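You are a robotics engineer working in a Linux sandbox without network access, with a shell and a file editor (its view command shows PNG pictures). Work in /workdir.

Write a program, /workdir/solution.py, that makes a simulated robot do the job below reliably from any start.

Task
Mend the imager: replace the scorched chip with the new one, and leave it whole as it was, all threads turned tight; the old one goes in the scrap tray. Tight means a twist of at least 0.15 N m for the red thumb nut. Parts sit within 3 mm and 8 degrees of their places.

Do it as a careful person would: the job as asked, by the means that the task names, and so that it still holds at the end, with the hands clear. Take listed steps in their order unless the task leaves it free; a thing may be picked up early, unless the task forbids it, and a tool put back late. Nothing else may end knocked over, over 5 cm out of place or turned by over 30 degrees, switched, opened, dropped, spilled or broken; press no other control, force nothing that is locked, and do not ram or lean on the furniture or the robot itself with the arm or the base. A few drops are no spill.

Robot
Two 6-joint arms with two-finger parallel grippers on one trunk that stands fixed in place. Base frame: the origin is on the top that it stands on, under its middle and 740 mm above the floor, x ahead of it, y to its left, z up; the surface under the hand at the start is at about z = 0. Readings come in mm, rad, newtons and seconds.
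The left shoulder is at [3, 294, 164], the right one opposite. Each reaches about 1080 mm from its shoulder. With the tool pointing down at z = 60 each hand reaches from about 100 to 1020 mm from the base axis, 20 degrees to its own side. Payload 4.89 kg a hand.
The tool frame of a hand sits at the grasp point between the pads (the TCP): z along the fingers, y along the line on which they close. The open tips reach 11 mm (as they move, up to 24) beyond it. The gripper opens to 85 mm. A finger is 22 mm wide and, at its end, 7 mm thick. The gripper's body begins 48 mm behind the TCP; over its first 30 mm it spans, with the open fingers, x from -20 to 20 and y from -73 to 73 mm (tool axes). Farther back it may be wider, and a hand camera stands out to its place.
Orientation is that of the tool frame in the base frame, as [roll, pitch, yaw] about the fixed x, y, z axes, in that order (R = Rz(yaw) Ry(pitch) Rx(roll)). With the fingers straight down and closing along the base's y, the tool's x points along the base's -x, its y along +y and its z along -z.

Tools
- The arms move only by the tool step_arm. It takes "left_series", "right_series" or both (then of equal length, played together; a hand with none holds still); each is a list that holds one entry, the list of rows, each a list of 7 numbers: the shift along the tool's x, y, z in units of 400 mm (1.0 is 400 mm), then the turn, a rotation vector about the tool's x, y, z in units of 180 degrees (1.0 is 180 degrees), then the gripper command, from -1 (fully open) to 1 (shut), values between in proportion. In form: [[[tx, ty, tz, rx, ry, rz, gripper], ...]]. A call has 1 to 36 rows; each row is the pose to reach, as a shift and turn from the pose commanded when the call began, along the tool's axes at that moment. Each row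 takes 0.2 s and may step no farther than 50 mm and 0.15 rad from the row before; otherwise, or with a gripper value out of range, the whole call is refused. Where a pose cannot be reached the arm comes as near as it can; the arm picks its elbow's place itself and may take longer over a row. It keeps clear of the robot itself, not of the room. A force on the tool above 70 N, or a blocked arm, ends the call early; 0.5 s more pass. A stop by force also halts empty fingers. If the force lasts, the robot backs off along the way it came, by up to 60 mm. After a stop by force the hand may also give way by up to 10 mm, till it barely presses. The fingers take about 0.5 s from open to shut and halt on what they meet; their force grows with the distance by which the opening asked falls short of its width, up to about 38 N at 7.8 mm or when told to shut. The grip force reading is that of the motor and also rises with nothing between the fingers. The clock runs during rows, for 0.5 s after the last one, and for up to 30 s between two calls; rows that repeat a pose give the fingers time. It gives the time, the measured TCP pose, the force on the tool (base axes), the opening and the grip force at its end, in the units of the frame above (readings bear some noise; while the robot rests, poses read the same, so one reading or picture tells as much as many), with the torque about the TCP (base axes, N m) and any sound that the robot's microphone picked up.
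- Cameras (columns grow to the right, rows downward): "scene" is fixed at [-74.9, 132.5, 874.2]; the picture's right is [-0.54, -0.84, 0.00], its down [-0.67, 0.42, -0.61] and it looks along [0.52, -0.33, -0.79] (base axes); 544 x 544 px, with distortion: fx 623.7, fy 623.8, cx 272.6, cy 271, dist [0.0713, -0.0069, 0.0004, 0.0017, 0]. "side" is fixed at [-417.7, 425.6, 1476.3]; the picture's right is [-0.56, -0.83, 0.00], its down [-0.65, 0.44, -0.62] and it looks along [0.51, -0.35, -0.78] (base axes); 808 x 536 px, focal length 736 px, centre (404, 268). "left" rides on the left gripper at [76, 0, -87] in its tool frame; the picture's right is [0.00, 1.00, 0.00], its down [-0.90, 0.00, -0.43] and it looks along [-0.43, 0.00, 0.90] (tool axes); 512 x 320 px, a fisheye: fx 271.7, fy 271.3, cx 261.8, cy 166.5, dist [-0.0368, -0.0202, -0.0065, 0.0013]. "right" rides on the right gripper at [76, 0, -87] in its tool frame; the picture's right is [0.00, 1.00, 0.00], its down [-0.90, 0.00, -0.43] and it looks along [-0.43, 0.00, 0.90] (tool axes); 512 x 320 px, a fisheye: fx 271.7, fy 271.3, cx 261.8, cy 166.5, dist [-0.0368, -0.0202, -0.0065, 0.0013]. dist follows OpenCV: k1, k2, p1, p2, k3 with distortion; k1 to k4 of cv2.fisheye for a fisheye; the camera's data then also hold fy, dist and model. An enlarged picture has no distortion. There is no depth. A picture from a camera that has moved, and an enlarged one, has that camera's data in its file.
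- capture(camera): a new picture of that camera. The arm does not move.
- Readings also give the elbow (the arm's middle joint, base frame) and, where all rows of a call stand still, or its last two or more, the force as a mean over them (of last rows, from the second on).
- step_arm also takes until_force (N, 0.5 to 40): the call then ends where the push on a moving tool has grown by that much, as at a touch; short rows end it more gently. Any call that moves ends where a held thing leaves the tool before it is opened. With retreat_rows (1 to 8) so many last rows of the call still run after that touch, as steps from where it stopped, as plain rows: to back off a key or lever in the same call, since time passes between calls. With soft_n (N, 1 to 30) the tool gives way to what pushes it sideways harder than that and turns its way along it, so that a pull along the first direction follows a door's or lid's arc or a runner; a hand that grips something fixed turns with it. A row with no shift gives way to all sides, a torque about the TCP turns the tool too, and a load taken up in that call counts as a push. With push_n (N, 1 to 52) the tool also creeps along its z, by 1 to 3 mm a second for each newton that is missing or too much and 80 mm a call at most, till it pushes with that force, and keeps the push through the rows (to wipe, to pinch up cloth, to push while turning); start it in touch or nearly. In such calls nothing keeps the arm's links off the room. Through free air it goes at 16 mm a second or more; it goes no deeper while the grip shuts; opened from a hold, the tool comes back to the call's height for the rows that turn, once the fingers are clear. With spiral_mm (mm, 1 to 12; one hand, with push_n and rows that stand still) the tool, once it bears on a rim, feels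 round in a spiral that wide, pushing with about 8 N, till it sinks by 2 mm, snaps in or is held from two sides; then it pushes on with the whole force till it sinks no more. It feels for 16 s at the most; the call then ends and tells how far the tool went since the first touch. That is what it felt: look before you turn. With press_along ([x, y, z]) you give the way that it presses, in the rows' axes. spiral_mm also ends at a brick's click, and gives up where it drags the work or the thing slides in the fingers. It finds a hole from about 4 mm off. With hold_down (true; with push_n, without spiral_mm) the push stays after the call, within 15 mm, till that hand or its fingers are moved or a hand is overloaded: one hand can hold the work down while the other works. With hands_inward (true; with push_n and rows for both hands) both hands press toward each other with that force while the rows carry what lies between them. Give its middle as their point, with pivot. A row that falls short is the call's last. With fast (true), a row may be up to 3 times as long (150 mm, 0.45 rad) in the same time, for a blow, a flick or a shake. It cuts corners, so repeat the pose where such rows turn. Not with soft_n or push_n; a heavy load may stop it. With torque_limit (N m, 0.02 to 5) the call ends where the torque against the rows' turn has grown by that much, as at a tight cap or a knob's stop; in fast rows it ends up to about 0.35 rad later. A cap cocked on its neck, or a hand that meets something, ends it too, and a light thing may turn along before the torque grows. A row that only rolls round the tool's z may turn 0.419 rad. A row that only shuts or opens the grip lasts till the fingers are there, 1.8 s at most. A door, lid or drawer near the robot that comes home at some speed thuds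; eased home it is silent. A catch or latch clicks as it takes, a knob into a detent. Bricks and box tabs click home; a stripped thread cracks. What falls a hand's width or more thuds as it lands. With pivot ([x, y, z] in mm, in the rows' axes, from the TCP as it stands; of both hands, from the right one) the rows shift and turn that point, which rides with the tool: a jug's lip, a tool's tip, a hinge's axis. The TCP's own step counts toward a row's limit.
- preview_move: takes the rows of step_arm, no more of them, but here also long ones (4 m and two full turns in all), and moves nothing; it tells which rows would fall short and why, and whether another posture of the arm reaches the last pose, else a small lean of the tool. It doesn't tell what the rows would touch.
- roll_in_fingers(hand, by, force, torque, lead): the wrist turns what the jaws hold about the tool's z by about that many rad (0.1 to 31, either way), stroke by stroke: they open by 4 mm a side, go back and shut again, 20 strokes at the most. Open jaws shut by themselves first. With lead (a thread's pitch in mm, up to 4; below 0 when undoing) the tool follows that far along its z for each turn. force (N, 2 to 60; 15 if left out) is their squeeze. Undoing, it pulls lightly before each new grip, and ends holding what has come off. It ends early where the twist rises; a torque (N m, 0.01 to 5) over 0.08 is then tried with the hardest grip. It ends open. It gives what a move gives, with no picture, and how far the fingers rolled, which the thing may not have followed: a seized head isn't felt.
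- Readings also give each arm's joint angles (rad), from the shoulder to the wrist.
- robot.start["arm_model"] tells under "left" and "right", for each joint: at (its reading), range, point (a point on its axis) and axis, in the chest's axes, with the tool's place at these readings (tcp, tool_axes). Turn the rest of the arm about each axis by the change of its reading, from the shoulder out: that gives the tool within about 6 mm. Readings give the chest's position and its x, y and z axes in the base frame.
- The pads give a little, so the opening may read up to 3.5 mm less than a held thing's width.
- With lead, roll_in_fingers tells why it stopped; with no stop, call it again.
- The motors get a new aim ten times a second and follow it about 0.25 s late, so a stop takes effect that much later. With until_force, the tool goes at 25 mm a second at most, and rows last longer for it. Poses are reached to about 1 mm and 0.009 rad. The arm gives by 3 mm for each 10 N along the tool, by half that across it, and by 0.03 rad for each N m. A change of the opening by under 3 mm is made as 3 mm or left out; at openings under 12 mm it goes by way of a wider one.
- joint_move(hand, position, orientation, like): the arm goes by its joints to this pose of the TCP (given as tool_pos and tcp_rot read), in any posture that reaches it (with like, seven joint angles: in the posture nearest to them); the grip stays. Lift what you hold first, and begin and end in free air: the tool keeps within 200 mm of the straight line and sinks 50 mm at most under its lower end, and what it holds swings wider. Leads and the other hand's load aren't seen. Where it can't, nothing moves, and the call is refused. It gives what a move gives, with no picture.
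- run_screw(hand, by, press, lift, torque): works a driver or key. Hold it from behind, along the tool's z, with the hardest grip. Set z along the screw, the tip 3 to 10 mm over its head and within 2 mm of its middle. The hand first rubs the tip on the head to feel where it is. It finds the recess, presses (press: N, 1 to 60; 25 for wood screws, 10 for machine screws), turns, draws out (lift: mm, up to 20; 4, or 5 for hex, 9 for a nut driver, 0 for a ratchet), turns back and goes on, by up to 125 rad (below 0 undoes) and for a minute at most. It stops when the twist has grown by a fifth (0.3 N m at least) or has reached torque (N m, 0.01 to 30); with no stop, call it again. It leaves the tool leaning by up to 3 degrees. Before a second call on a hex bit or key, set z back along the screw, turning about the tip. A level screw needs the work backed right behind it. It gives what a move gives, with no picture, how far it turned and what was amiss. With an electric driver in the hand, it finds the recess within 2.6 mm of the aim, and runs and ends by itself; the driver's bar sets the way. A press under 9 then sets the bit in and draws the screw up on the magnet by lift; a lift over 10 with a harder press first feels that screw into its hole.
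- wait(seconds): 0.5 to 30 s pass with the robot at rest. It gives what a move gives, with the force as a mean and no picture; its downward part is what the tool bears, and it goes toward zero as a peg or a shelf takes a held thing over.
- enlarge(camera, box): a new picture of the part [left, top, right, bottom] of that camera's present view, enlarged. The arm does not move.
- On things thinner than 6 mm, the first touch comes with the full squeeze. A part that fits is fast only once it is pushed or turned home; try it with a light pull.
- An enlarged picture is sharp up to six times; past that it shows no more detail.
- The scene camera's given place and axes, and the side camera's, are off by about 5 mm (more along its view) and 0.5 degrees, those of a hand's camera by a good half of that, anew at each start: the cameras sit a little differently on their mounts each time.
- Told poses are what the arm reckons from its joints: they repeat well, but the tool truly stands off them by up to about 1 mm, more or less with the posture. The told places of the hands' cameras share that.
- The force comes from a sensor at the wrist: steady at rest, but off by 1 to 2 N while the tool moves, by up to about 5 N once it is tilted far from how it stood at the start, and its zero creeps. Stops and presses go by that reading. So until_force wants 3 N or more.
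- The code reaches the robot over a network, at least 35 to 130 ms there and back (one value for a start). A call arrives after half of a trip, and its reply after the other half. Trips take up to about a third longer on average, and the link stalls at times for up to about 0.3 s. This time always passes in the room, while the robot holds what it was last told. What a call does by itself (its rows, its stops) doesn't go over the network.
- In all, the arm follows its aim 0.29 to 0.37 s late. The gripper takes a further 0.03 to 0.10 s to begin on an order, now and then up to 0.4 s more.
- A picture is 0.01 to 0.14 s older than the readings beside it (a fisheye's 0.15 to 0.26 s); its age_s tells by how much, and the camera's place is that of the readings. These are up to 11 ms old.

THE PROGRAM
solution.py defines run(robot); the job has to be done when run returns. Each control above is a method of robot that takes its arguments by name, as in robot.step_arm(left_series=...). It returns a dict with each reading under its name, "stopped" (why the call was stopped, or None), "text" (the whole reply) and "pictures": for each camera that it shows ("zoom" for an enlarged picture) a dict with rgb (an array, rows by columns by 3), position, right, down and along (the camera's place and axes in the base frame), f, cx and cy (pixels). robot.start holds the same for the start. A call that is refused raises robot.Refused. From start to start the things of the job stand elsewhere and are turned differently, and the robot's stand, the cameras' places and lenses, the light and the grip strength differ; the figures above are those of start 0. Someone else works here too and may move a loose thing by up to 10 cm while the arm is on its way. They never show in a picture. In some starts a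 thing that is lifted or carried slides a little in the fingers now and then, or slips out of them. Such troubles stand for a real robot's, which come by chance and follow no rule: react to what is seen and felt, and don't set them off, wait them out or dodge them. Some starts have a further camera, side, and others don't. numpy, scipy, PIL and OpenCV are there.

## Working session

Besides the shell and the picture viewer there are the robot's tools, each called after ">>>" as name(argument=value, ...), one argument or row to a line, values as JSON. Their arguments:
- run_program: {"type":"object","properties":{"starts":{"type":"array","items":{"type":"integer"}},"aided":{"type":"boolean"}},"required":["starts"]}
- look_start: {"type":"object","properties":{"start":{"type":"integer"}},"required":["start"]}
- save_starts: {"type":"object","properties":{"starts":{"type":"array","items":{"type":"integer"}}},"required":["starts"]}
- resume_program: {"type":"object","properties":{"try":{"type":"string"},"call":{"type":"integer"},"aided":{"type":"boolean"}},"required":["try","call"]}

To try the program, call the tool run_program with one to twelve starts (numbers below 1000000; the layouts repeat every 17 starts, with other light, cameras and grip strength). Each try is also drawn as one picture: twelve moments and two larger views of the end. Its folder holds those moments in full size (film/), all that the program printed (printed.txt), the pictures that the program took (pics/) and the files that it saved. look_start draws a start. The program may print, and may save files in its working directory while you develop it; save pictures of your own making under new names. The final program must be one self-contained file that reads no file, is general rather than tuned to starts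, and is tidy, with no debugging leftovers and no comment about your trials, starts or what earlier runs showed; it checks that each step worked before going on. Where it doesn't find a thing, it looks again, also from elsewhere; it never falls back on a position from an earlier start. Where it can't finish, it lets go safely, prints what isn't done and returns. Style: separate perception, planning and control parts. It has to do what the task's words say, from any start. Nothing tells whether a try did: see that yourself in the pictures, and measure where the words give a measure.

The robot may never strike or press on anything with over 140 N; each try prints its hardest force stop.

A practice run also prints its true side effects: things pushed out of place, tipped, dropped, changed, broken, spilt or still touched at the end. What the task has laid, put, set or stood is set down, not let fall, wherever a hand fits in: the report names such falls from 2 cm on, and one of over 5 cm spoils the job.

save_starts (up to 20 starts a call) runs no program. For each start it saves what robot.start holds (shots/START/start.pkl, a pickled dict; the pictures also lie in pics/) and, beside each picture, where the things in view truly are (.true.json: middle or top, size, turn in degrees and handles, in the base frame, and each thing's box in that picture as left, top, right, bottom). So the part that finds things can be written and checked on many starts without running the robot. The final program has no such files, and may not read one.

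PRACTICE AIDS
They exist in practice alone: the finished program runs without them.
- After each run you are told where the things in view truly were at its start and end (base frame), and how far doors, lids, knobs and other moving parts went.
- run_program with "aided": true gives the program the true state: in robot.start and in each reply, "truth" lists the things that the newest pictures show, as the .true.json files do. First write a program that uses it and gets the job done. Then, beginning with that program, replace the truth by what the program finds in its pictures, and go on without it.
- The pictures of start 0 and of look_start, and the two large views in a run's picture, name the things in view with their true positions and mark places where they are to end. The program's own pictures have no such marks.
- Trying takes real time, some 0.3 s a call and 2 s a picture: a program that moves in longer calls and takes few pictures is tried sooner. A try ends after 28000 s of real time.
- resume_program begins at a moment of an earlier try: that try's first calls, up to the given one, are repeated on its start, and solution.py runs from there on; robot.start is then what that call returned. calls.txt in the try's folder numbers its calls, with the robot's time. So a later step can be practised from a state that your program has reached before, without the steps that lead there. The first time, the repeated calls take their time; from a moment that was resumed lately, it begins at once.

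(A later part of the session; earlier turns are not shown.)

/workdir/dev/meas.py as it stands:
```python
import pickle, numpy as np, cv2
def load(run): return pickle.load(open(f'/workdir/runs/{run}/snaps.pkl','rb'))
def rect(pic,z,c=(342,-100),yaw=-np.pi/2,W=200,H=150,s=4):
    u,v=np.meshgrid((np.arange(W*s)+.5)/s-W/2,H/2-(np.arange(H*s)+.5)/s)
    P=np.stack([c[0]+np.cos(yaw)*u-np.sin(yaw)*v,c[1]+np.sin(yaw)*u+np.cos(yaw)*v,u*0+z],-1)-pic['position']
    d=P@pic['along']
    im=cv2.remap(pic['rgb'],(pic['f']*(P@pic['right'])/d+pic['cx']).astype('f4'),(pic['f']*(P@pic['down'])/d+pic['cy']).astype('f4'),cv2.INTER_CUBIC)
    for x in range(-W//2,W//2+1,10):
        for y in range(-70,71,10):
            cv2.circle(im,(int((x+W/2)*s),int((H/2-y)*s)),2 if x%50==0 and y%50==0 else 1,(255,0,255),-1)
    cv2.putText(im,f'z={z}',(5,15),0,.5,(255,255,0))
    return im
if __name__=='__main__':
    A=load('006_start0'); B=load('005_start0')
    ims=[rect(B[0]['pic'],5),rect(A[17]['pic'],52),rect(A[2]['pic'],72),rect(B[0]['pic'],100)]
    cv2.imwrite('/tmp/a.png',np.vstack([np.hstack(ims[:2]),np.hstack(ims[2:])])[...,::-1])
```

View /tmp/a.png

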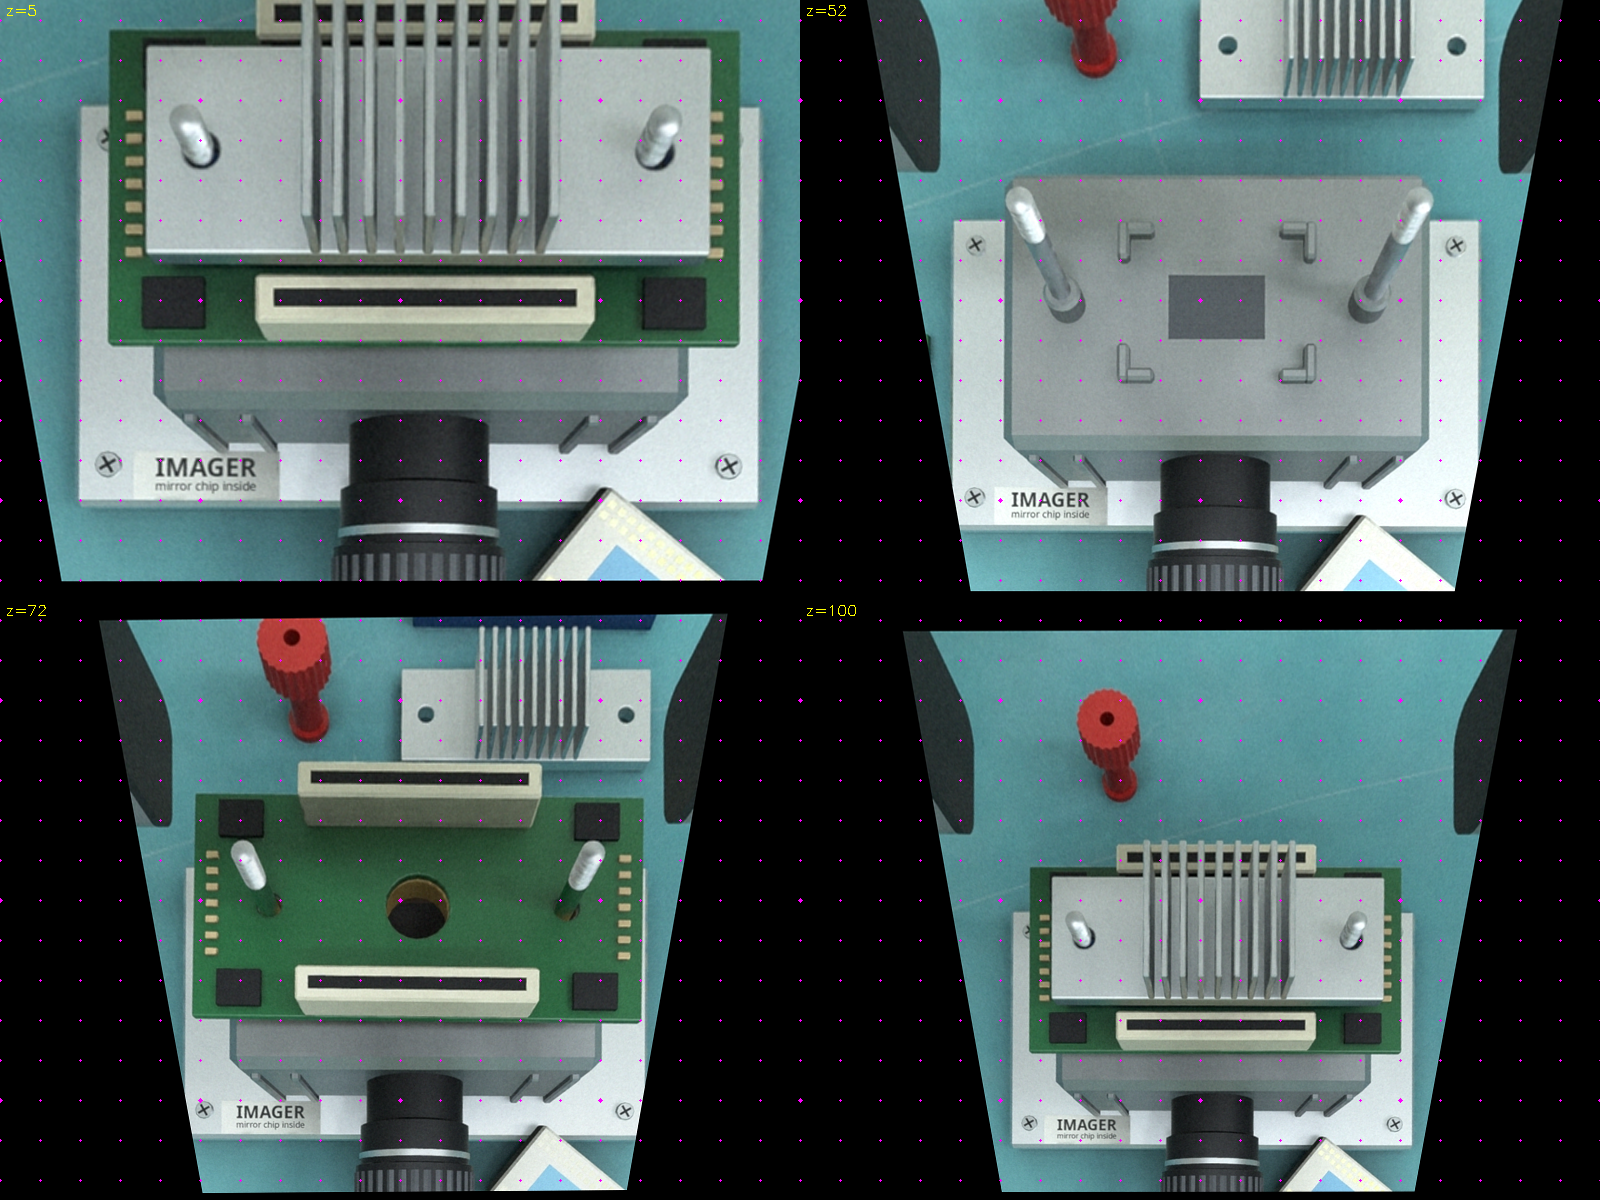

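```bash
mkdir -p /workdir/src; cd /workdir/src; cat > 10_geometry.py <<'E'
# --------------------------------------------------------------------------------------
# Geometry: poses are 4 x 4 matrices, lengths are mm, angles are rad
# --------------------------------------------------------------------------------------

UP = np.array([0.0, 0.0, 1.0])


def unit(vector):
    return np.asarray(vector, float) / np.linalg.norm(vector)


def wrapped(angle, period=2 * np.pi):
    return (angle + period / 2) % period - period / 2


def pose(place=(0, 0, 0), turn=(0, 0, 0)):
    """A pose from a place and either a rotation vector or a rotation matrix."""
    matrix = np.eye(4)
    turn = np.asarray(turn, float)
    matrix[:3, :3] = turn if turn.ndim == 2 else cv2.Rodrigues(turn)[0]
    matrix[:3, 3] = place
    return matrix


def level(x, y, z, yaw):
    return pose((x, y, z), (0, 0, yaw))


def shifted(matrix, by):
    return pose(by) @ matrix


def raised(matrix, by):
    return shifted(matrix, by * UP)


def apply(matrix, points):
    return np.asarray(points, float) @ matrix[:3, :3].T + matrix[:3, 3]


def yaw_of(matrix):
    return np.arctan2(matrix[1, 0], matrix[0, 0])


def tilt_of(matrix):
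    """The angle between a pose's z axis and the vertical."""
    return np.arccos(np.clip(matrix[2, 2], -1, 1))


def turn_of(matrix):
    return Rotation.from_matrix(matrix[:3, :3]).as_rotvec()


def swing(start, end):
    """The shortest rotation vector that takes one direction to another."""
    axis = np.cross(start, end)
    sine = np.linalg.norm(axis)
    return axis * np.arctan2(sine, np.dot(start, end)) / sine if sine > 1e-9 else np.zeros(3)


def apart(first, second):
    """The level distance between two poses."""
    return np.linalg.norm(first[:2, 3] - second[:2, 3])


class Shape:
    """A rigid thing made of boxes and upright drums, with the edges that a camera can see.

    A box is (x, y, length, width, bottom, top) and a drum is (x, y, radius, bottom, top).
    Rings (x, y, z, radius) and frames (x, y, z, length, width) are outlines on level faces.
    """

    SPACING = 1.5

    def __init__(self, boxes=(), drums=(), rings=(), frames=()):
        self.boxes = [(np.array([x - l / 2, y - w / 2, z0]), np.array([x + l / 2, y + w / 2, z1]))
                      for x, y, l, w, z0, z1 in boxes]
        self.drums = list(drums)
        lines = [self._ring(*ring) for ring in rings]
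        lines += [self._ring(x, y, z, r) for x, y, r, z0, z1 in drums for z in (z0, z1)]
        outlines = list(frames) + [(x, y, z, l, w) for x, y, l, w, z0, z1 in boxes for z in (z0, z1)]
        for x, y, z, l, w in outlines:
            corners = [(x + i * l / 2, y + j * w / 2, z) for i, j in ((1, 1), (-1, 1), (-1, -1), (1, -1))]
            lines += [self._line(corners[k - 1], corners[k]) for k in range(4)]
        for x, y, l, w, z0, z1 in boxes:
            if z1 - z0 > 4:
                lines += [self._line((x + i * l / 2, y + j * w / 2, z0), (x + i * l / 2, y + j * w / 2, z1))
                          for i in (1, -1) for j in (1, -1)]
        self.lines = np.vstack(lines)

    def _line(self, start, end):
        start, end = np.array(start, float), np.array(end, float)
        count = max(1, round(np.linalg.norm(end - start) / self.SPACING))
        share = (np.arange(count)[:, None] + 0.5) / count
        return np.hstack([start + share * (end - start), np.tile(unit(end - start), (count, 1))])

    def _ring(self, x, y, z, radius):
        angle = np.linspace(0, 2 * np.pi, max(20, round(2 * np.pi * radius / self.SPACING)), endpoint=False)
        cos, sin, flat = np.cos(angle), np.sin(angle), np.zeros_like(angle)
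        return np.column_stack([x + radius * cos, y + radius * sin, flat + z, -sin, cos, flat])

    def hides(self, points, eye, margin=-0.15):
        """Which points this shape, grown by the margin, hides from the eye (all in its own frame)."""
        ray = eye - points
        ray[np.abs(ray) < 1e-9] = 1e-9
        hidden = np.zeros(len(points), bool)
        for low, high in self.boxes:
            first, second = (low - margin - points) / ray, (high + margin - points) / ray
            enter, leave = np.minimum(first, second).max(1), np.maximum(first, second).min(1)
            hidden |= np.maximum(enter, 0) < np.minimum(leave, 1)
        for x, y, radius, bottom, top in self.drums:
            offset = points[:, :2] - (x, y)
            square = (ray[:, :2] ** 2).sum(1)
            middle = -(offset * ray[:, :2]).sum(1) / square
            half = np.sqrt(np.maximum(middle ** 2 - ((offset ** 2).sum(1) - (radius + margin) ** 2) / square, 0))
            first, second = (bottom - margin - points[:, 2]) / ray[:, 2], (top + margin - points[:, 2]) / ray[:, 2]
            enter = np.maximum(middle - half, np.minimum(first, second))
            leave = np.minimum(middle + half, np.maximum(first, second))
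            hidden |= np.maximum(enter, 0) < np.minimum(leave, 1)
        return hidden

    def edges_seen_from(self, eye):
        """Points on the visible edges, and the edges' directions there."""
        lines = [self.lines]
        for x, y, radius, bottom, top in self.drums:
            away = np.hypot(eye[0] - x, eye[1] - y)
            if away > 2 * radius:
                for side in (1, -1):
                    angle = np.arctan2(eye[1] - y, eye[0] - x) + side * np.arccos(radius / away)
                    limb = (x + radius * np.cos(angle), y + radius * np.sin(angle))
                    lines.append(self._line((*limb, bottom), (*limb, top)))
        lines = np.vstack(lines)
        lines = lines[~self.hides(lines[:, :3], eye)]
        return lines[:, :3], lines[:, 3:]

    def hulls(self):
        """The corners of each of its convex pieces."""
        pieces = [np.array(list(itertools.product(*zip(low, high)))) for low, high in self.boxes]
        pieces += [np.vstack([self._ring(x, y, z, r)[:, :3] for z in (z0, z1)]) for x, y, r, z0, z1 in self.drums]
        return pieces

    def corners(self):
        return np.vstack(self.hulls())


E
cat > 00_head.py <<'E'
"""Mend the imager: swap its scorched chip for the new one and put it together again."""

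import itertools
from dataclasses import dataclass, field

import cv2
import numpy as np
from numpy.linalg import inv
from scipy import ndimage
from scipy.optimize import least_squares
from scipy.spatial.transform import Rotation

E
cat > 30_view.py <<'E'
# --------------------------------------------------------------------------------------
# Perception: pictures, and fitting shapes to their edges
# --------------------------------------------------------------------------------------


def sample(image, pixels):
    pixels = np.asarray(pixels, np.float32)
    return cv2.remap(image, pixels[..., 0], pixels[..., 1], cv2.INTER_LINEAR)


def fingers(gap):
    """The fingers and their links at an opening, in the tool frame, as far as they block the view."""
    tip = tip_reach(gap)
    return Shape(boxes=[box for side in (1, -1) for box in (
        (0, side * (gap / 2 + 4), 22, 8, tip - 38, tip),
        (0, side * (gap / 2 + 10), 24, 8, tip - 38, tip - 12),
        (0, side * (gap / 2 + 16), 38, 30, tip - 70, tip - 36))] + [(0, 0, 44, 130, -80, -42)])


class View:
    """An undistorted picture of the hand camera, with where the hand stood and how wide it was open."""

    def __init__(self, picture, tool, gap, mount):
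        self.rgb = picture["rgb"]
        self.focal = picture["f"]
        self.centre = np.array([picture["cx"], picture["cy"]])
        axes = np.column_stack([picture["right"], picture["down"], picture["along"]])
        self.told = pose(picture["position"], Rotation.from_matrix(axes).as_matrix())
        self.tool, self.fingers = tool, fingers(gap)
        self.remount(mount)
        smooth = cv2.GaussianBlur(self.rgb.astype(np.float32), (0, 0), 0.9)
        self.slopes = [cv2.Sobel(smooth, cv2.CV_32F, 1 - k, k, scale=1 / 8) for k in (0, 1)]
        self.grain = max(0.25, np.median(np.sqrt((self.slopes[0] ** 2 + self.slopes[1] ** 2).sum(2))))

    def remount(self, mount):
        """Correct the camera's told pose by how it truly sits on its mount."""
        self.camera = self.told @ mount
        self.eye = self.camera[:3, 3]

    def project(self, points):
        seen = (points - self.eye) @ self.camera[:3, :3]
        return self.focal * seen[..., :2] / np.maximum(seen[..., 2:], 1.0) + self.centre

    def cast(self, pixel, height):
        """The point at a height that a pixel shows."""
        ray = self.camera[:3, :3] @ np.append((np.asarray(pixel) - self.centre) / self.focal, 1)
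        return self.eye + ray * (height - self.eye[2]) / ray[2]

    def shows(self, points, others=()):
        """Which points are in the picture, hidden neither by the fingers nor by other (shape, pose) things."""
        pixels = self.project(points)
        shown = ((pixels > 3) & (pixels < np.array(self.rgb.shape[1::-1]) - 4)).all(1)
        for shape, where in [(self.fingers, self.tool), *others]:
            back = inv(where)
            shown[shown] = ~shape.hides(apply(back, points[shown]), apply(back, self.eye), margin=0.4)
        return shown

    def match(self, shape, where, reach, others=()):
        """Seek each visible edge of a shape in the picture, up to so many pixels to either side.

        Gives the edge points (shape frame), their normals in the picture, where along these the
        picture's edge lies, how far that is from the shape's edge, and its clearness (0 to 1).
        """
        points, ways = shape.edges_seen_from(apply(inv(where), self.eye))
        shown = self.shows(apply(where, points), others)
        points, ways = points[shown], ways[shown]
        if not len(points):
            return points, np.zeros((0, 2)), np.zeros(0), np.zeros(0), np.zeros(0)
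        pixels = self.project(apply(where, points))
        along = self.project(apply(where, points + 0.1 * ways)) - pixels
        normals = along[:, ::-1] * (1, -1) / np.maximum(np.linalg.norm(along, axis=1, keepdims=True), 1e-9)
        steps = np.arange(-reach - 0.5, reach + 0.51, 0.5)
        probes = pixels[:, None] + steps[:, None] * normals[:, None]
        by_x, by_y = (sample(slope, probes) for slope in self.slopes)
        nx, ny = normals[:, 0, None, None], normals[:, 1, None, None]
        across, askew = ((by_x * nx + by_y * ny) ** 2).sum(2), ((by_x * ny - by_y * nx) ** 2).sum(2)
        strength = np.sqrt(np.maximum(across - 3 * askew, 0))
        before, here, after = strength[:, :-2], strength[:, 1:-1], strength[:, 2:]
        clear = (here >= before) * (here > after) * here ** 2 / (here ** 2 + (3 * self.grain) ** 2)
        merit = clear * here ** 0.25 * np.exp(-(steps[1:-1] / reach) ** 2)
        best = (np.arange(len(points)), merit.argmax(1))
        bend = np.minimum(before[best] - 2 * here[best] + after[best], -1e-6)
        offsets = steps[1:-1][best[1]] + np.clip(0.25 * (before[best] - after[best]) / bend, -0.25, 0.25)
        return points, normals, (pixels * normals).sum(1) + offsets, offsets, clear[best]


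def adjust(views, things, spread, others=(), reaches=(9, 6, 4, 3, 2)):
    """Find the numbers that best lay shapes on the edges in the views.

    things(numbers) gives the (shape, pose) pairs; spread tells how far each number may well be from 0.
    """
    spread = np.asarray(spread, float)
    scaled = np.zeros(len(spread))
    for reach in reaches:
        placed = things(scaled * spread)
        matches = [(k, view, view.match(*thing, reach, [*others, *placed[:k], *placed[k + 1:]]))
                   for view in views for k, thing in enumerate(placed)]

        def misses(trial):
            moved = things(trial * spread)
            return np.concatenate([(view.project(apply(moved[k][1], points)) * normals).sum(1) - goal
                                   for k, view, (points, normals, goal, _, _) in matches])

        clear = np.concatenate([match[4] for _, _, match in matches])
        for _ in range(3):
            miss = misses(scaled)
            slopes = np.column_stack([(misses(scaled + step) - miss) / 1e-3 for step in 1e-3 * np.eye(len(spread))])
            weights = 0.3 * clear / (1 + (miss / (0.3 * reach)) ** 2)
            scaled -= np.linalg.solve(slopes.T @ (weights[:, None] * slopes) + np.eye(len(spread)),
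                                      slopes.T @ (weights * miss) + scaled)
    return scaled * spread


def agreement(views, shape, where, others=()):
    """The share of a shape's visible edges that the views bear out."""
    matches = [view.match(shape, where, 2, others) for view in views]
    merit = np.concatenate([clear * (np.abs(offsets) < 1.6) for _, _, _, offsets, clear in matches])
    return merit.sum() / max(len(merit), 40 * len(views))


E
cat > ../dev/dims.py <<'E'
import sys; sys.path.insert(0,'/workdir/dev')
from meas import load
def tip_reach(gap): return np.sqrt(57.1**2-(gap/2-5)**2)-32.2
for f in ('00_head','10_geometry','30_view'): exec(open(f'/workdir/src/{f}.py').read())
def mk(s,mount=np.eye(4)): return View(s['pic'],pose(s['p'],s['R']),s['gap'],mount)
def overlay(view,things,scale=2):
    im=cv2.resize(view.rgb,None,fx=scale,fy=scale,interpolation=cv2.INTER_CUBIC)
    for k,(sh,w) in enumerate(things):
        pts,n,goal,off,clear=view.match(sh,w,2,things[:k]+things[k+1:])
        for u,o,c in zip(view.project(apply(w,pts)),off,clear):
            cv2.circle(im,tuple(((u+.5)*scale-.5).round().astype(int)),1,(0,255,0) if abs(o)<1.6 and c>.4 else (255,0,255),-1)
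    return im
def both(*a): return [(i*a[0],j*a[1],*a[2:]) for i in (1,-1) for j in (1,-1)]
def body(d):
    return Shape(boxes=[(0,0,d['bl'],d['bw'],0,d['bh']),(0,0,d['l'],d['w'],d['bh'],50),(0,-60,32,60,12,44)][:2]+both(d['gx'],d['gy']-3.5,2,9,52,d['gh'])+both(d['gx']-3.5,d['gy'],9,2,52,d['gh']),
      drums=[(s*37,0,d['cr'],52,d['ch']) for s in (1,-1)]+[(s*37,0,d['sr'],d['ch'],d['sh']) for s in (1,-1)],
      frames=[(0,0,52,d['tl'],d['tw']),(0,0,52,d['wl'],d['ww'])],rings=both(d['sx'],d['sy'],d['bh'],d['scr']))
if __name__=='__main__':
    A=load('006_start0')
    views=[mk(A[i]) for i in (17,18,19)]
    d=dict(bl=170,bw=100,bh=5,l=106,w=68,gx=23.3,gy=18.3,gh=55,cr=4.5,ch=61,sr=2.5,sh=95,tl=102,tw=64,wl=24,ww=16,sx=78,sy=42,scr=3.2)
    sh=body(d); m0=np.array([4.,-1,0,0,0,0,342,-100,-np.pi/2])
    def things(x):
        x=x+m0
        for v in views: v.remount(pose(x[:3],x[3:6]))
        return [(sh,level(x[6],x[7],0,x[8]))]
    m0[0]=-4
    x=adjust(views,things,[3,3,3,.006,.006,.006,2,2,.02],reaches=(16,12,9,6,4,3,2)); print(x+m0); t=things(x); print(agreement(views,*t[0]))
    cv2.imwrite('/tmp/a.png',np.hstack([overlay(v,t) for v in views[:2]])[...,::-1])
E
cd ..; time python3 dev/dims.py
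```

```text
[-2.04881874e+00  2.93488489e+00 -5.60015097e-01  1.09651993e-02
  2.38106814e-03  1.15186242e-04  3.42064959e+02 -9.97963872e+01
 -1.57418003e+00]
0.21850026654045476
real	0m1.274s
user	0m1.034s
sys	0m0.213s
```

View /tmp/a.png

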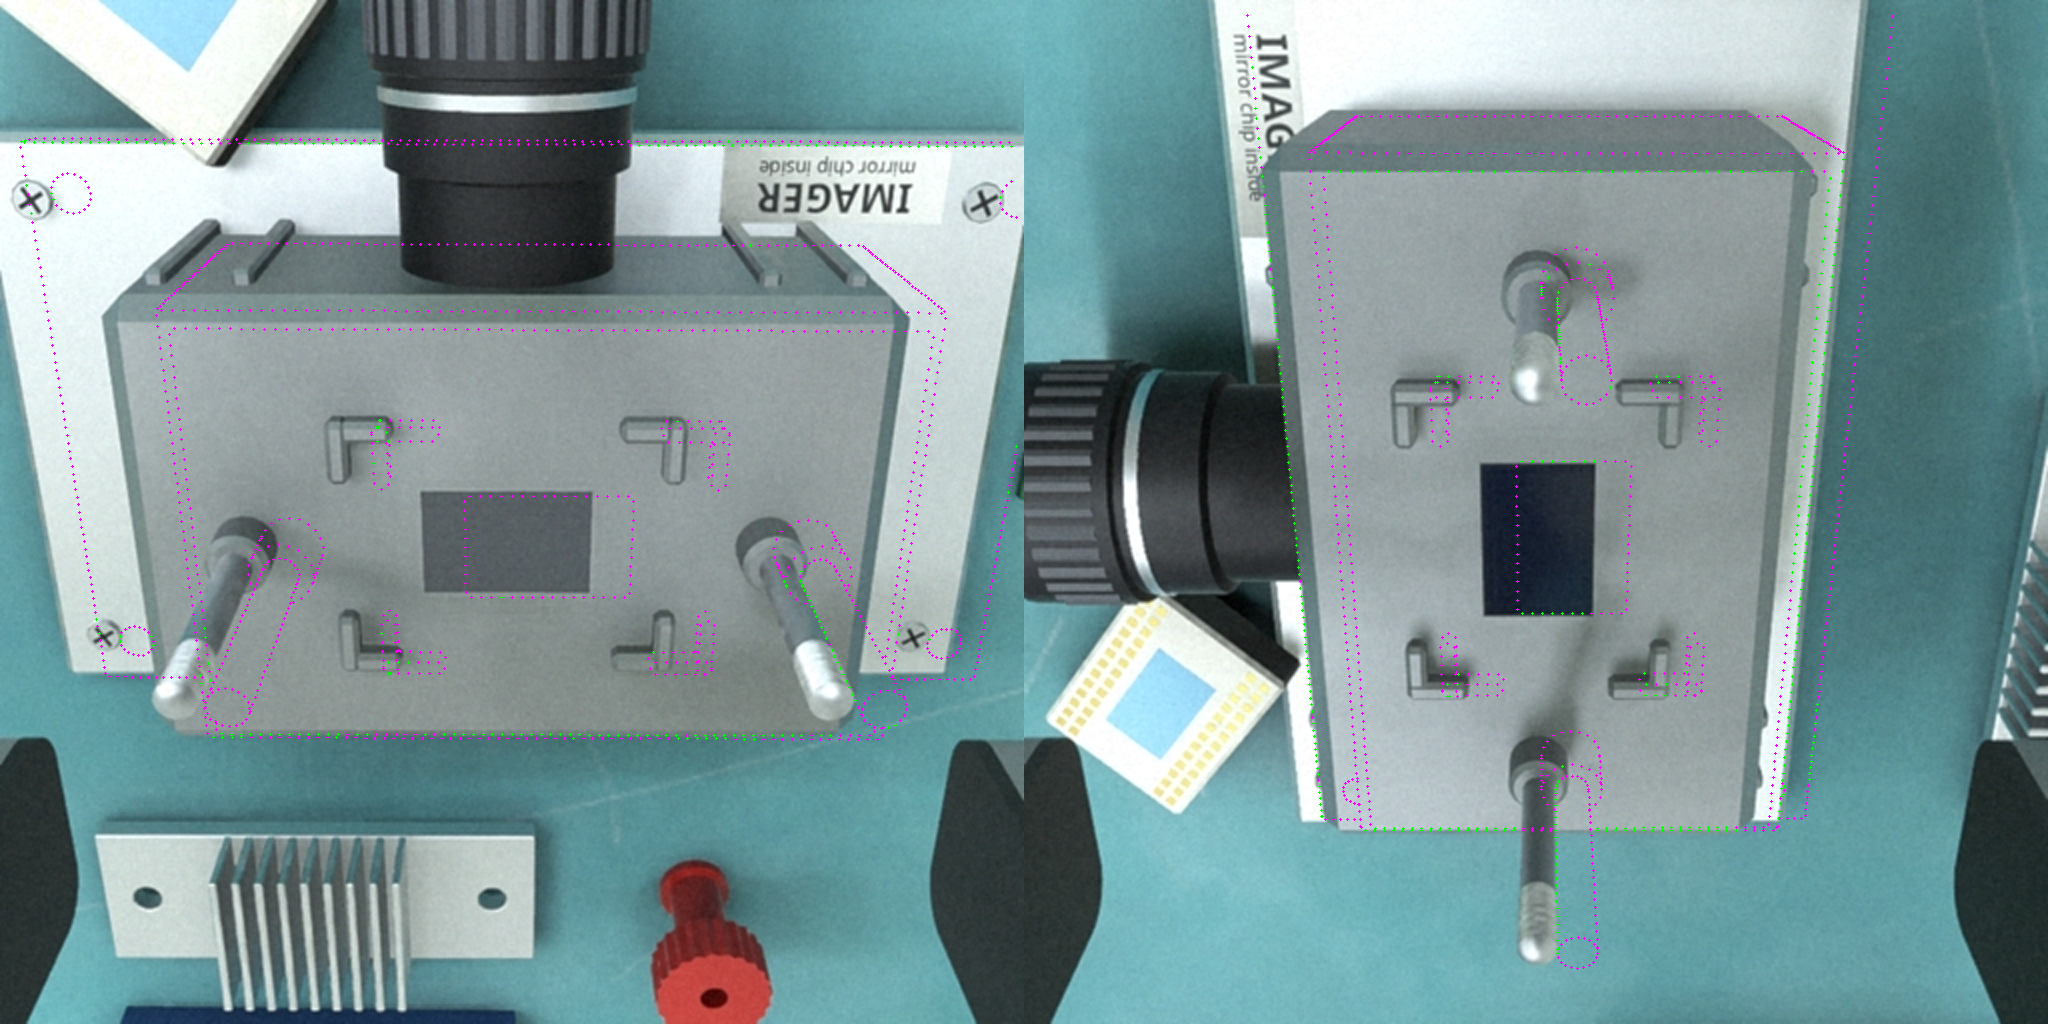

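```bash
cd /workdir; cat > dev/dims2.py <<'E'
exec(open('/workdir/dev/dims.py').read().split("if __name__")[0])
A=load('006_start0'); B=load('005_start0')
def resid(views,build,d,where,keys,others=(),reach=2.5):
    """one Gauss-Newton step on dims, using nearest-point correspondence between perturbed shapes"""
    from scipy.spatial import cKDTree
    sh=build(d); J=[];r=[];W=[]
    shs=[build({**d,k:d[k]+.02}) for k in keys]
    for v,wh in zip(views,where):
        pts,n,goal,off,clear=v.match(sh,wh,reach,others)
        eye=apply(inv(wh),v.eye); u=v.project(apply(wh,pts)); cols=[]
        for s2 in shs:
            p2,t2=s2.edges_seen_from(eye); dist,i=cKDTree(p2).query(pts)
            dp=p2[i]-pts; dp-=t2[i]*(dp*t2[i]).sum(1,keepdims=True); dp[np.linalg.norm(dp,axis=1)>.06]=0
            cols.append(((v.project(apply(wh,pts+dp))-u)*n).sum(1)/.02)
        J.append(np.column_stack(cols)); r.append(off); W.append(clear/(1+(off/(.35*reach))**2))
    J=np.vstack(J);r=np.concatenate(r);W=np.concatenate(W)
    st=np.linalg.solve(J.T@(W[:,None]*J)+4*np.eye(len(keys)),J.T@(W*r))
    return {**d,**{k:d[k]+s for k,s in zip(keys,st)}}
if __name__=='__main__':
    views=[mk(A[i]) for i in (17,18,19)]
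    d=dict(bl=170,bw=100,bh=5,l=108,w=70,gx=23.5,gy=18.5,gh=55,cr=4.5,ch=59,sr=2.5,sh=94,tl=103,tw=65,wl=24,ww=16,sx=78,sy=42,scr=3.2)
    m0=np.array([4.,0,0,0,0,0,342,-100,-np.pi/2])
    for it in range(8):
        sh=body(d)
        def things(x):
            x=x+m0
            for v in views: v.remount(pose(x[:3],x[3:6]))
            return [(sh,level(x[6],x[7],0,x[8]))]
        x=adjust(views,things,[3,3,3,.006,.006,.006,2,2,.02],reaches=(12,9,6,4,3,2) if it==0 else (3,2)); t=things(x); m0=m0+x
        d=resid(views,body,d,[t[0][1]]*3,list(d),reach=5 if it<3 else 2.5)
    print(m0.round(4),agreement(views,*t[0]),{k:round(float(v),2) for k,v in d.items()})
    np.save('/tmp/m0.npy',m0)
    cv2.imwrite('/tmp/a.png',np.hstack([overlay(v,t) for v in views[:2]])[...,::-1])
E
time python3 dev/dims2.py
```

```text
[ 2.960200e+00  1.452400e+00  1.686000e-01 -1.600000e-03  2.000000e-03
  1.700000e-03  3.420146e+02 -1.009786e+02 -1.575800e+00] 0.6442360291100904 {'bl': 172.21, 'bw': 100.03, 'bh': 2.95, 'l': 107.7, 'w': 69.99, 'gx': 23.49, 'gy': 18.45, 'gh': 55.55, 'cr': 4.52, 'ch': 59.58, 'sr': 2.41, 'sh': 93.83, 'tl': 102.69, 'tw': 64.42, 'wl': 24.12, 'ww': 16.06, 'sx': 78.49, 'sy': 43.28, 'scr': 3.4}
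real	0m3.919s
user	0m4.810s
sys	0m0.071s
```

View /tmp/a.png

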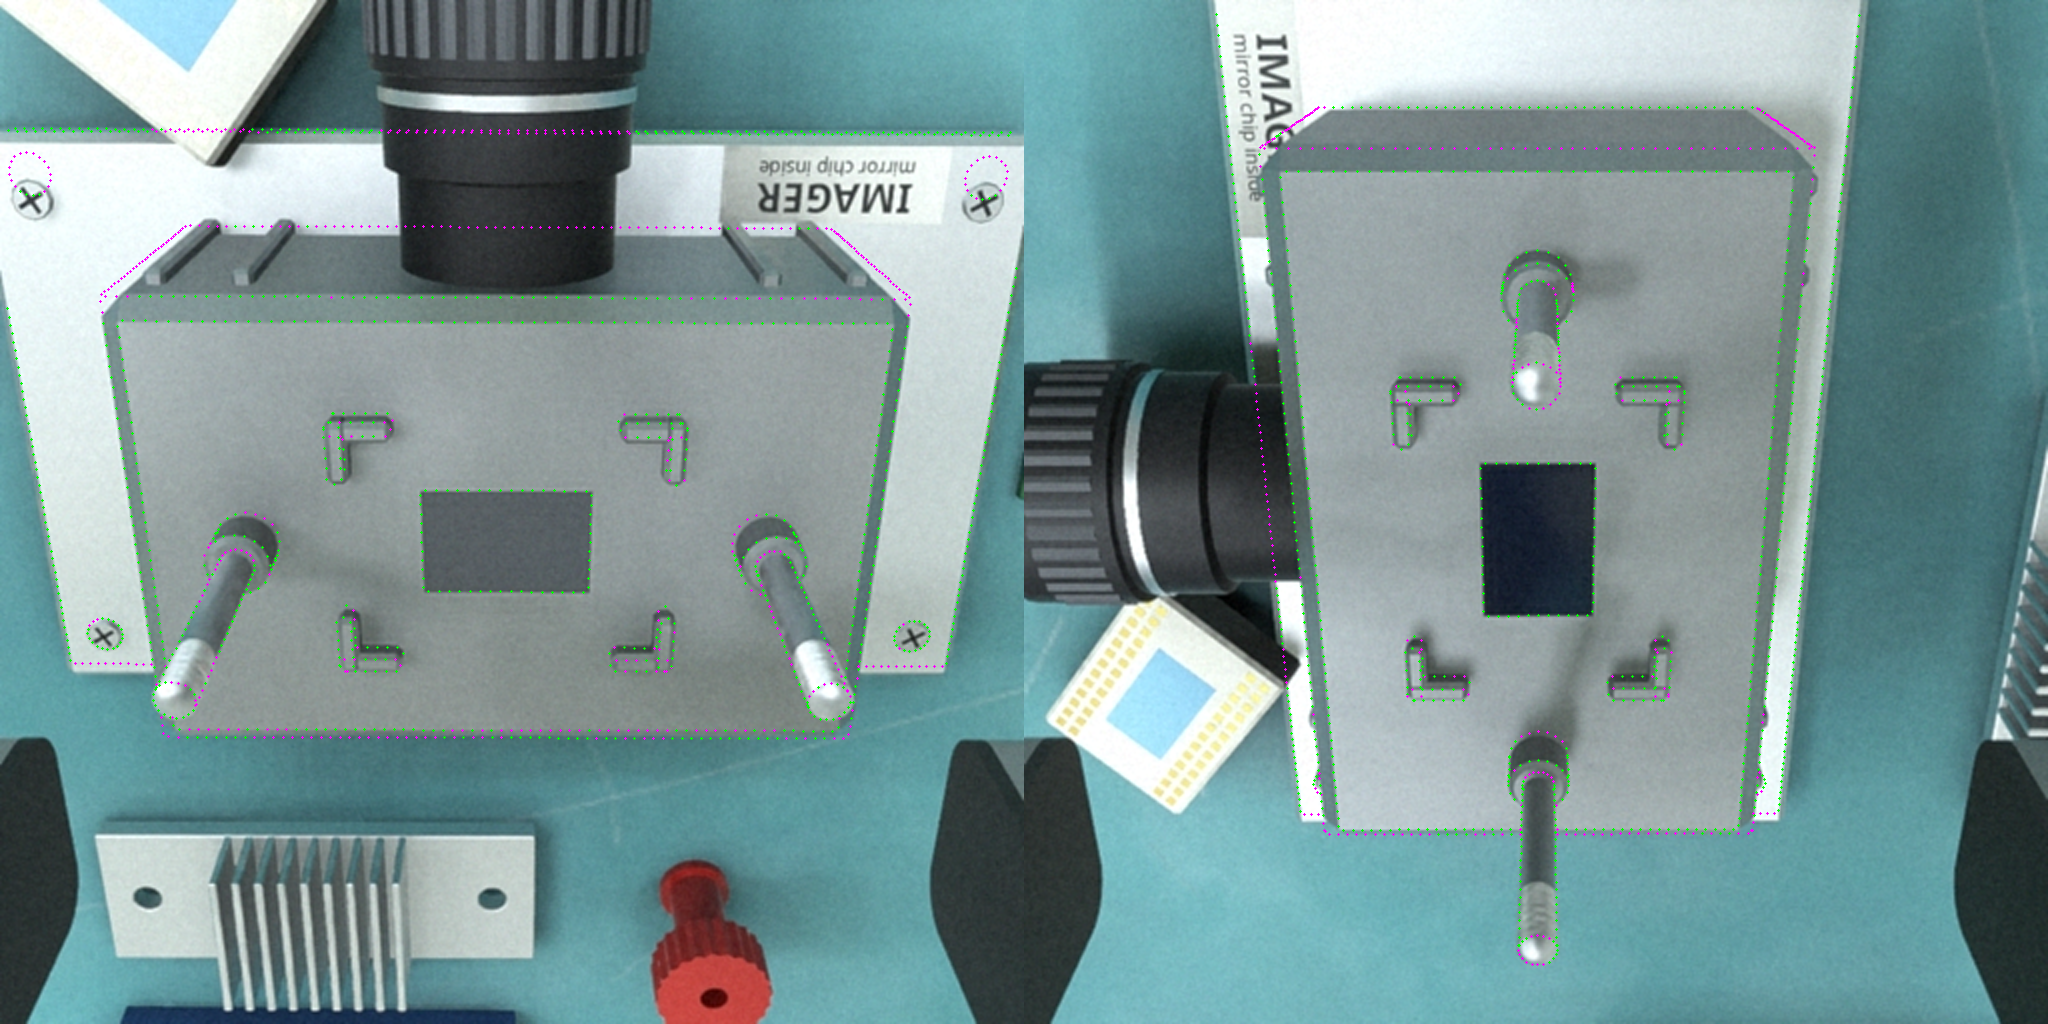

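```bash
cd /workdir; cat > dev/dims3.py <<'E'
exec(open('/workdir/dev/dims2.py').read().split("if __name__=='__main__':\n    views")[0])
def body(d):
    return Shape(boxes=[(0,0,d['bl'],d['bw'],0,d['b1']),(0,0,d['l'],d['w'],d['bh'],d['h'])]+both(d['gx'],d['gy']-3.5,d['gt'],9,52,d['gh'])+both(d['gx']-3.5,d['gy'],9,d['gt'],52,d['gh']),
      drums=[(s*37,0,d['cr'],52,d['ch']) for s in (1,-1)]+[(s*37,0,d['sr'],d['ch'],d['sh']) for s in (1,-1)],
      frames=[(0,0,52,d['tl'],d['tw']),(0,0,52,d['wl'],d['ww']),(0,0,d['bh'],d['pl'],d['pw'])],rings=both(d['sx'],d['sy'],d['bh']+.5,d['scr']))
D=dict(bl=170,bw=100,b1=4.5,bh=6,pl=167,pw=97,h=49,l=108,w=70,gt=2.5,gx=23.5,gy=18.5,gh=55,cr=4.5,ch=59,sr=2.5,sh=94,tl=102,tw=64,wl=24,ww=16,sx=77,sy=42,scr=3.2)
views=[mk(A[i]) for i in (17,18,19)]
m0=np.load('/tmp/m0.npy'); d=D
R=lambda d:{k:round(float(v),2) for k,v in d.items()}
for it in range(8):
    sh=body(d)
    def things(x):
        x=x+m0
        for v in views: v.remount(pose(x[:3],x[3:6]))
        return [(sh,level(x[6],x[7],0,x[8]))]
    x=adjust(views,things,[3,3,3,.006,.006,.006,2,2,.02],reaches=(6,4,3,2) if it==0 else (3,2)); t=things(x); m0=m0+x
    d=resid(views,body,d,[t[0][1]]*3,list(d),reach=4 if it<3 else 2.5)
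print(m0.round(4),agreement(views,*t[0]),R(d))
M=pose(m0[:3],m0[3:6]); I=t[0][1]; ims=[overlay(views[0],t,1.3)]
holes=lambda d,z:[(s*d['hx'],0,z,d['hr']) for s in (1,-1)]
specs={
'chip':([A[12],A[13],A[14]],52,dict(l=42,w=32,wl=18,ww=12),lambda d:Shape([(0,0,d['l'],d['w'],0,10)],frames=[(0,0,10,d['wl'],d['ww'])])),
'frame':([A[7],A[8],A[9]],62,dict(l=90,w=36,hx=37,hr=3.3,cr=8),lambda d:Shape([(0,0,d['l'],d['w'],0,8)],rings=holes(d,8)+[(0,0,8,d['cr'])])),
'board':([A[2],A[3],A[4]],70,dict(l=112,w=56,t=2,hx=37,hr=3.3,cr=8,cy=23.5,cl=58,cw=8,ch=13,sl=52,sw=3,kx=44.5,ky=21.5,kl=11,kw=9,kh=3.5),lambda d:Shape([(0,0,d['l'],d['w'],0,d['t'])]+[(0,s*d['cy'],d['cl'],d['cw'],d['t'],d['ch']) for s in (1,-1)]+both(d['kx'],d['ky'],d['kl'],d['kw'],d['t'],d['kh']),rings=holes(d,d['t'])+[(0,0,d['t'],d['cr'])],frames=[(0,s*d['cy'],d['ch'],d['sl'],d['sw']) for s in (1,-1)])),
'plate':([B[4],B[5],B[6]],72,dict(l=90,w=28,hx=37,hr=3.3,cr=8),lambda d:Shape([(0,0,d['l'],d['w'],0,8)],rings=holes(d,8)+[(0,0,8,d['cr'])])),
'cooler':([B[0],B[1],B[2]],80,dict(l=92,w=34,t=5,hx=37,hr=3.3,p=4.5,ft=1.6,fh=20),lambda d:Shape([(0,0,d['l'],d['w'],0,d['t'])]+[(k*d['p'],0,d['ft'],d['w'],d['t'],d['fh']) for k in range(-4,5)],rings=holes(d,d['t']))),
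}
studs=[(Shape(drums=[(s*37,0,2.5,52,95) for s in (1,-1)]),I)]
for name,(S,z,d,build) in specs.items():
    views=[mk(s,M) for s in S]; w=raised(I,z)
    for it in range(7):
        sh=build(d); x=adjust(views,lambda x:[(sh,w@pose(x[:3],x[3:]))],[1,1,.3,.003,.003,.01],studs,reaches=(5,3,2)); w=w@pose(x[:3],x[3:])
        d=resid(views,build,d,[w]*3,list(d),studs,reach=4 if it<3 else 2.5)
    print(name,(inv(I)@w)[:3,3].round(2),turn_of(inv(I)@w).round(3),round(agreement(views,build(d),w,studs),2),R(d))
    if name in('board','cooler'): ims.append(overlay(views[0],[(build(d),w)],1.3))
cv2.imwrite('/tmp/a.png',np.hstack(ims)[...,::-1]); np.save('/tmp/m1.npy',m0)
E
time python3 dev/dims3.py
```

```text
[ 3.112300e+00  1.087000e+00  1.257300e+00 -3.100000e-03  1.000000e-03
  3.900000e-03  3.420275e+02 -1.009573e+02 -1.578100e+00] 0.7035208870814686 {'bl': 171.4, 'bw': 99.54, 'b1': 2.92, 'bh': 8.03, 'pl': 167.17, 'pw': 97.14, 'h': 48.66, 'l': 107.97, 'w': 70.03, 'gt': 2.16, 'gx': 23.37, 'gy': 18.35, 'gh': 55.32, 'cr': 4.49, 'ch': 59.27, 'sr': 2.39, 'sh': 93.21, 'tl': 102.14, 'tw': 64.06, 'wl': 24.03, 'ww': 15.96, 'sx': 76.43, 'sy': 40.4, 'scr': 2.94}
chip [-2.000e-02 -2.000e-02  5.092e+01] [ 0.001 -0.003  0.001] 0.53 {'l': 41.96, 'w': 32.04, 'wl': 17.88, 'ww': 13.09}
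frame [-0.1  -0.38 61.82] [ 0.001 -0.005  0.004] 0.92 {'l': 89.92, 'w': 35.79, 'hx': 37.07, 'hr': 3.23, 'cr': 7.98}
board [ 0.21 -0.16 70.04] [-0.004 -0.005 -0.01 ] 0.86 {'l': 111.4, 'w': 55.59, 't': 2.4, 'hx': 37.04, 'hr': 3.29, 'cr': 7.99, 'cy': 23.53, 'cl': 55.75, 'cw': 7.95, 'ch': 13.0, 'sl': 50.05, 'sw': 2.94, 'kx': 43.93, 'ky': 21.02, 'kl': 11.16, 'kw': 9.19, 'kh': 3.38}
plate [ 0.15 -0.42 72.35] [-0.004 -0.005 -0.002] 0.68 {'l': 89.77, 'w': 27.86, 'hx': 37.05, 'hr': 3.22, 'cr': 8.0}
cooler [ 0.7  -0.5  80.16] [-0.001  0.003 -0.001] 0.82 {'l': 91.78, 'w': 33.88, 't': 4.91, 'hx': 36.97, 'hr': 3.24, 'p': 4.55, 'ft': 1.5, 'fh': 19.9}
real	0m8.104s
user	0m8.958s
sys	0m0.093s
```

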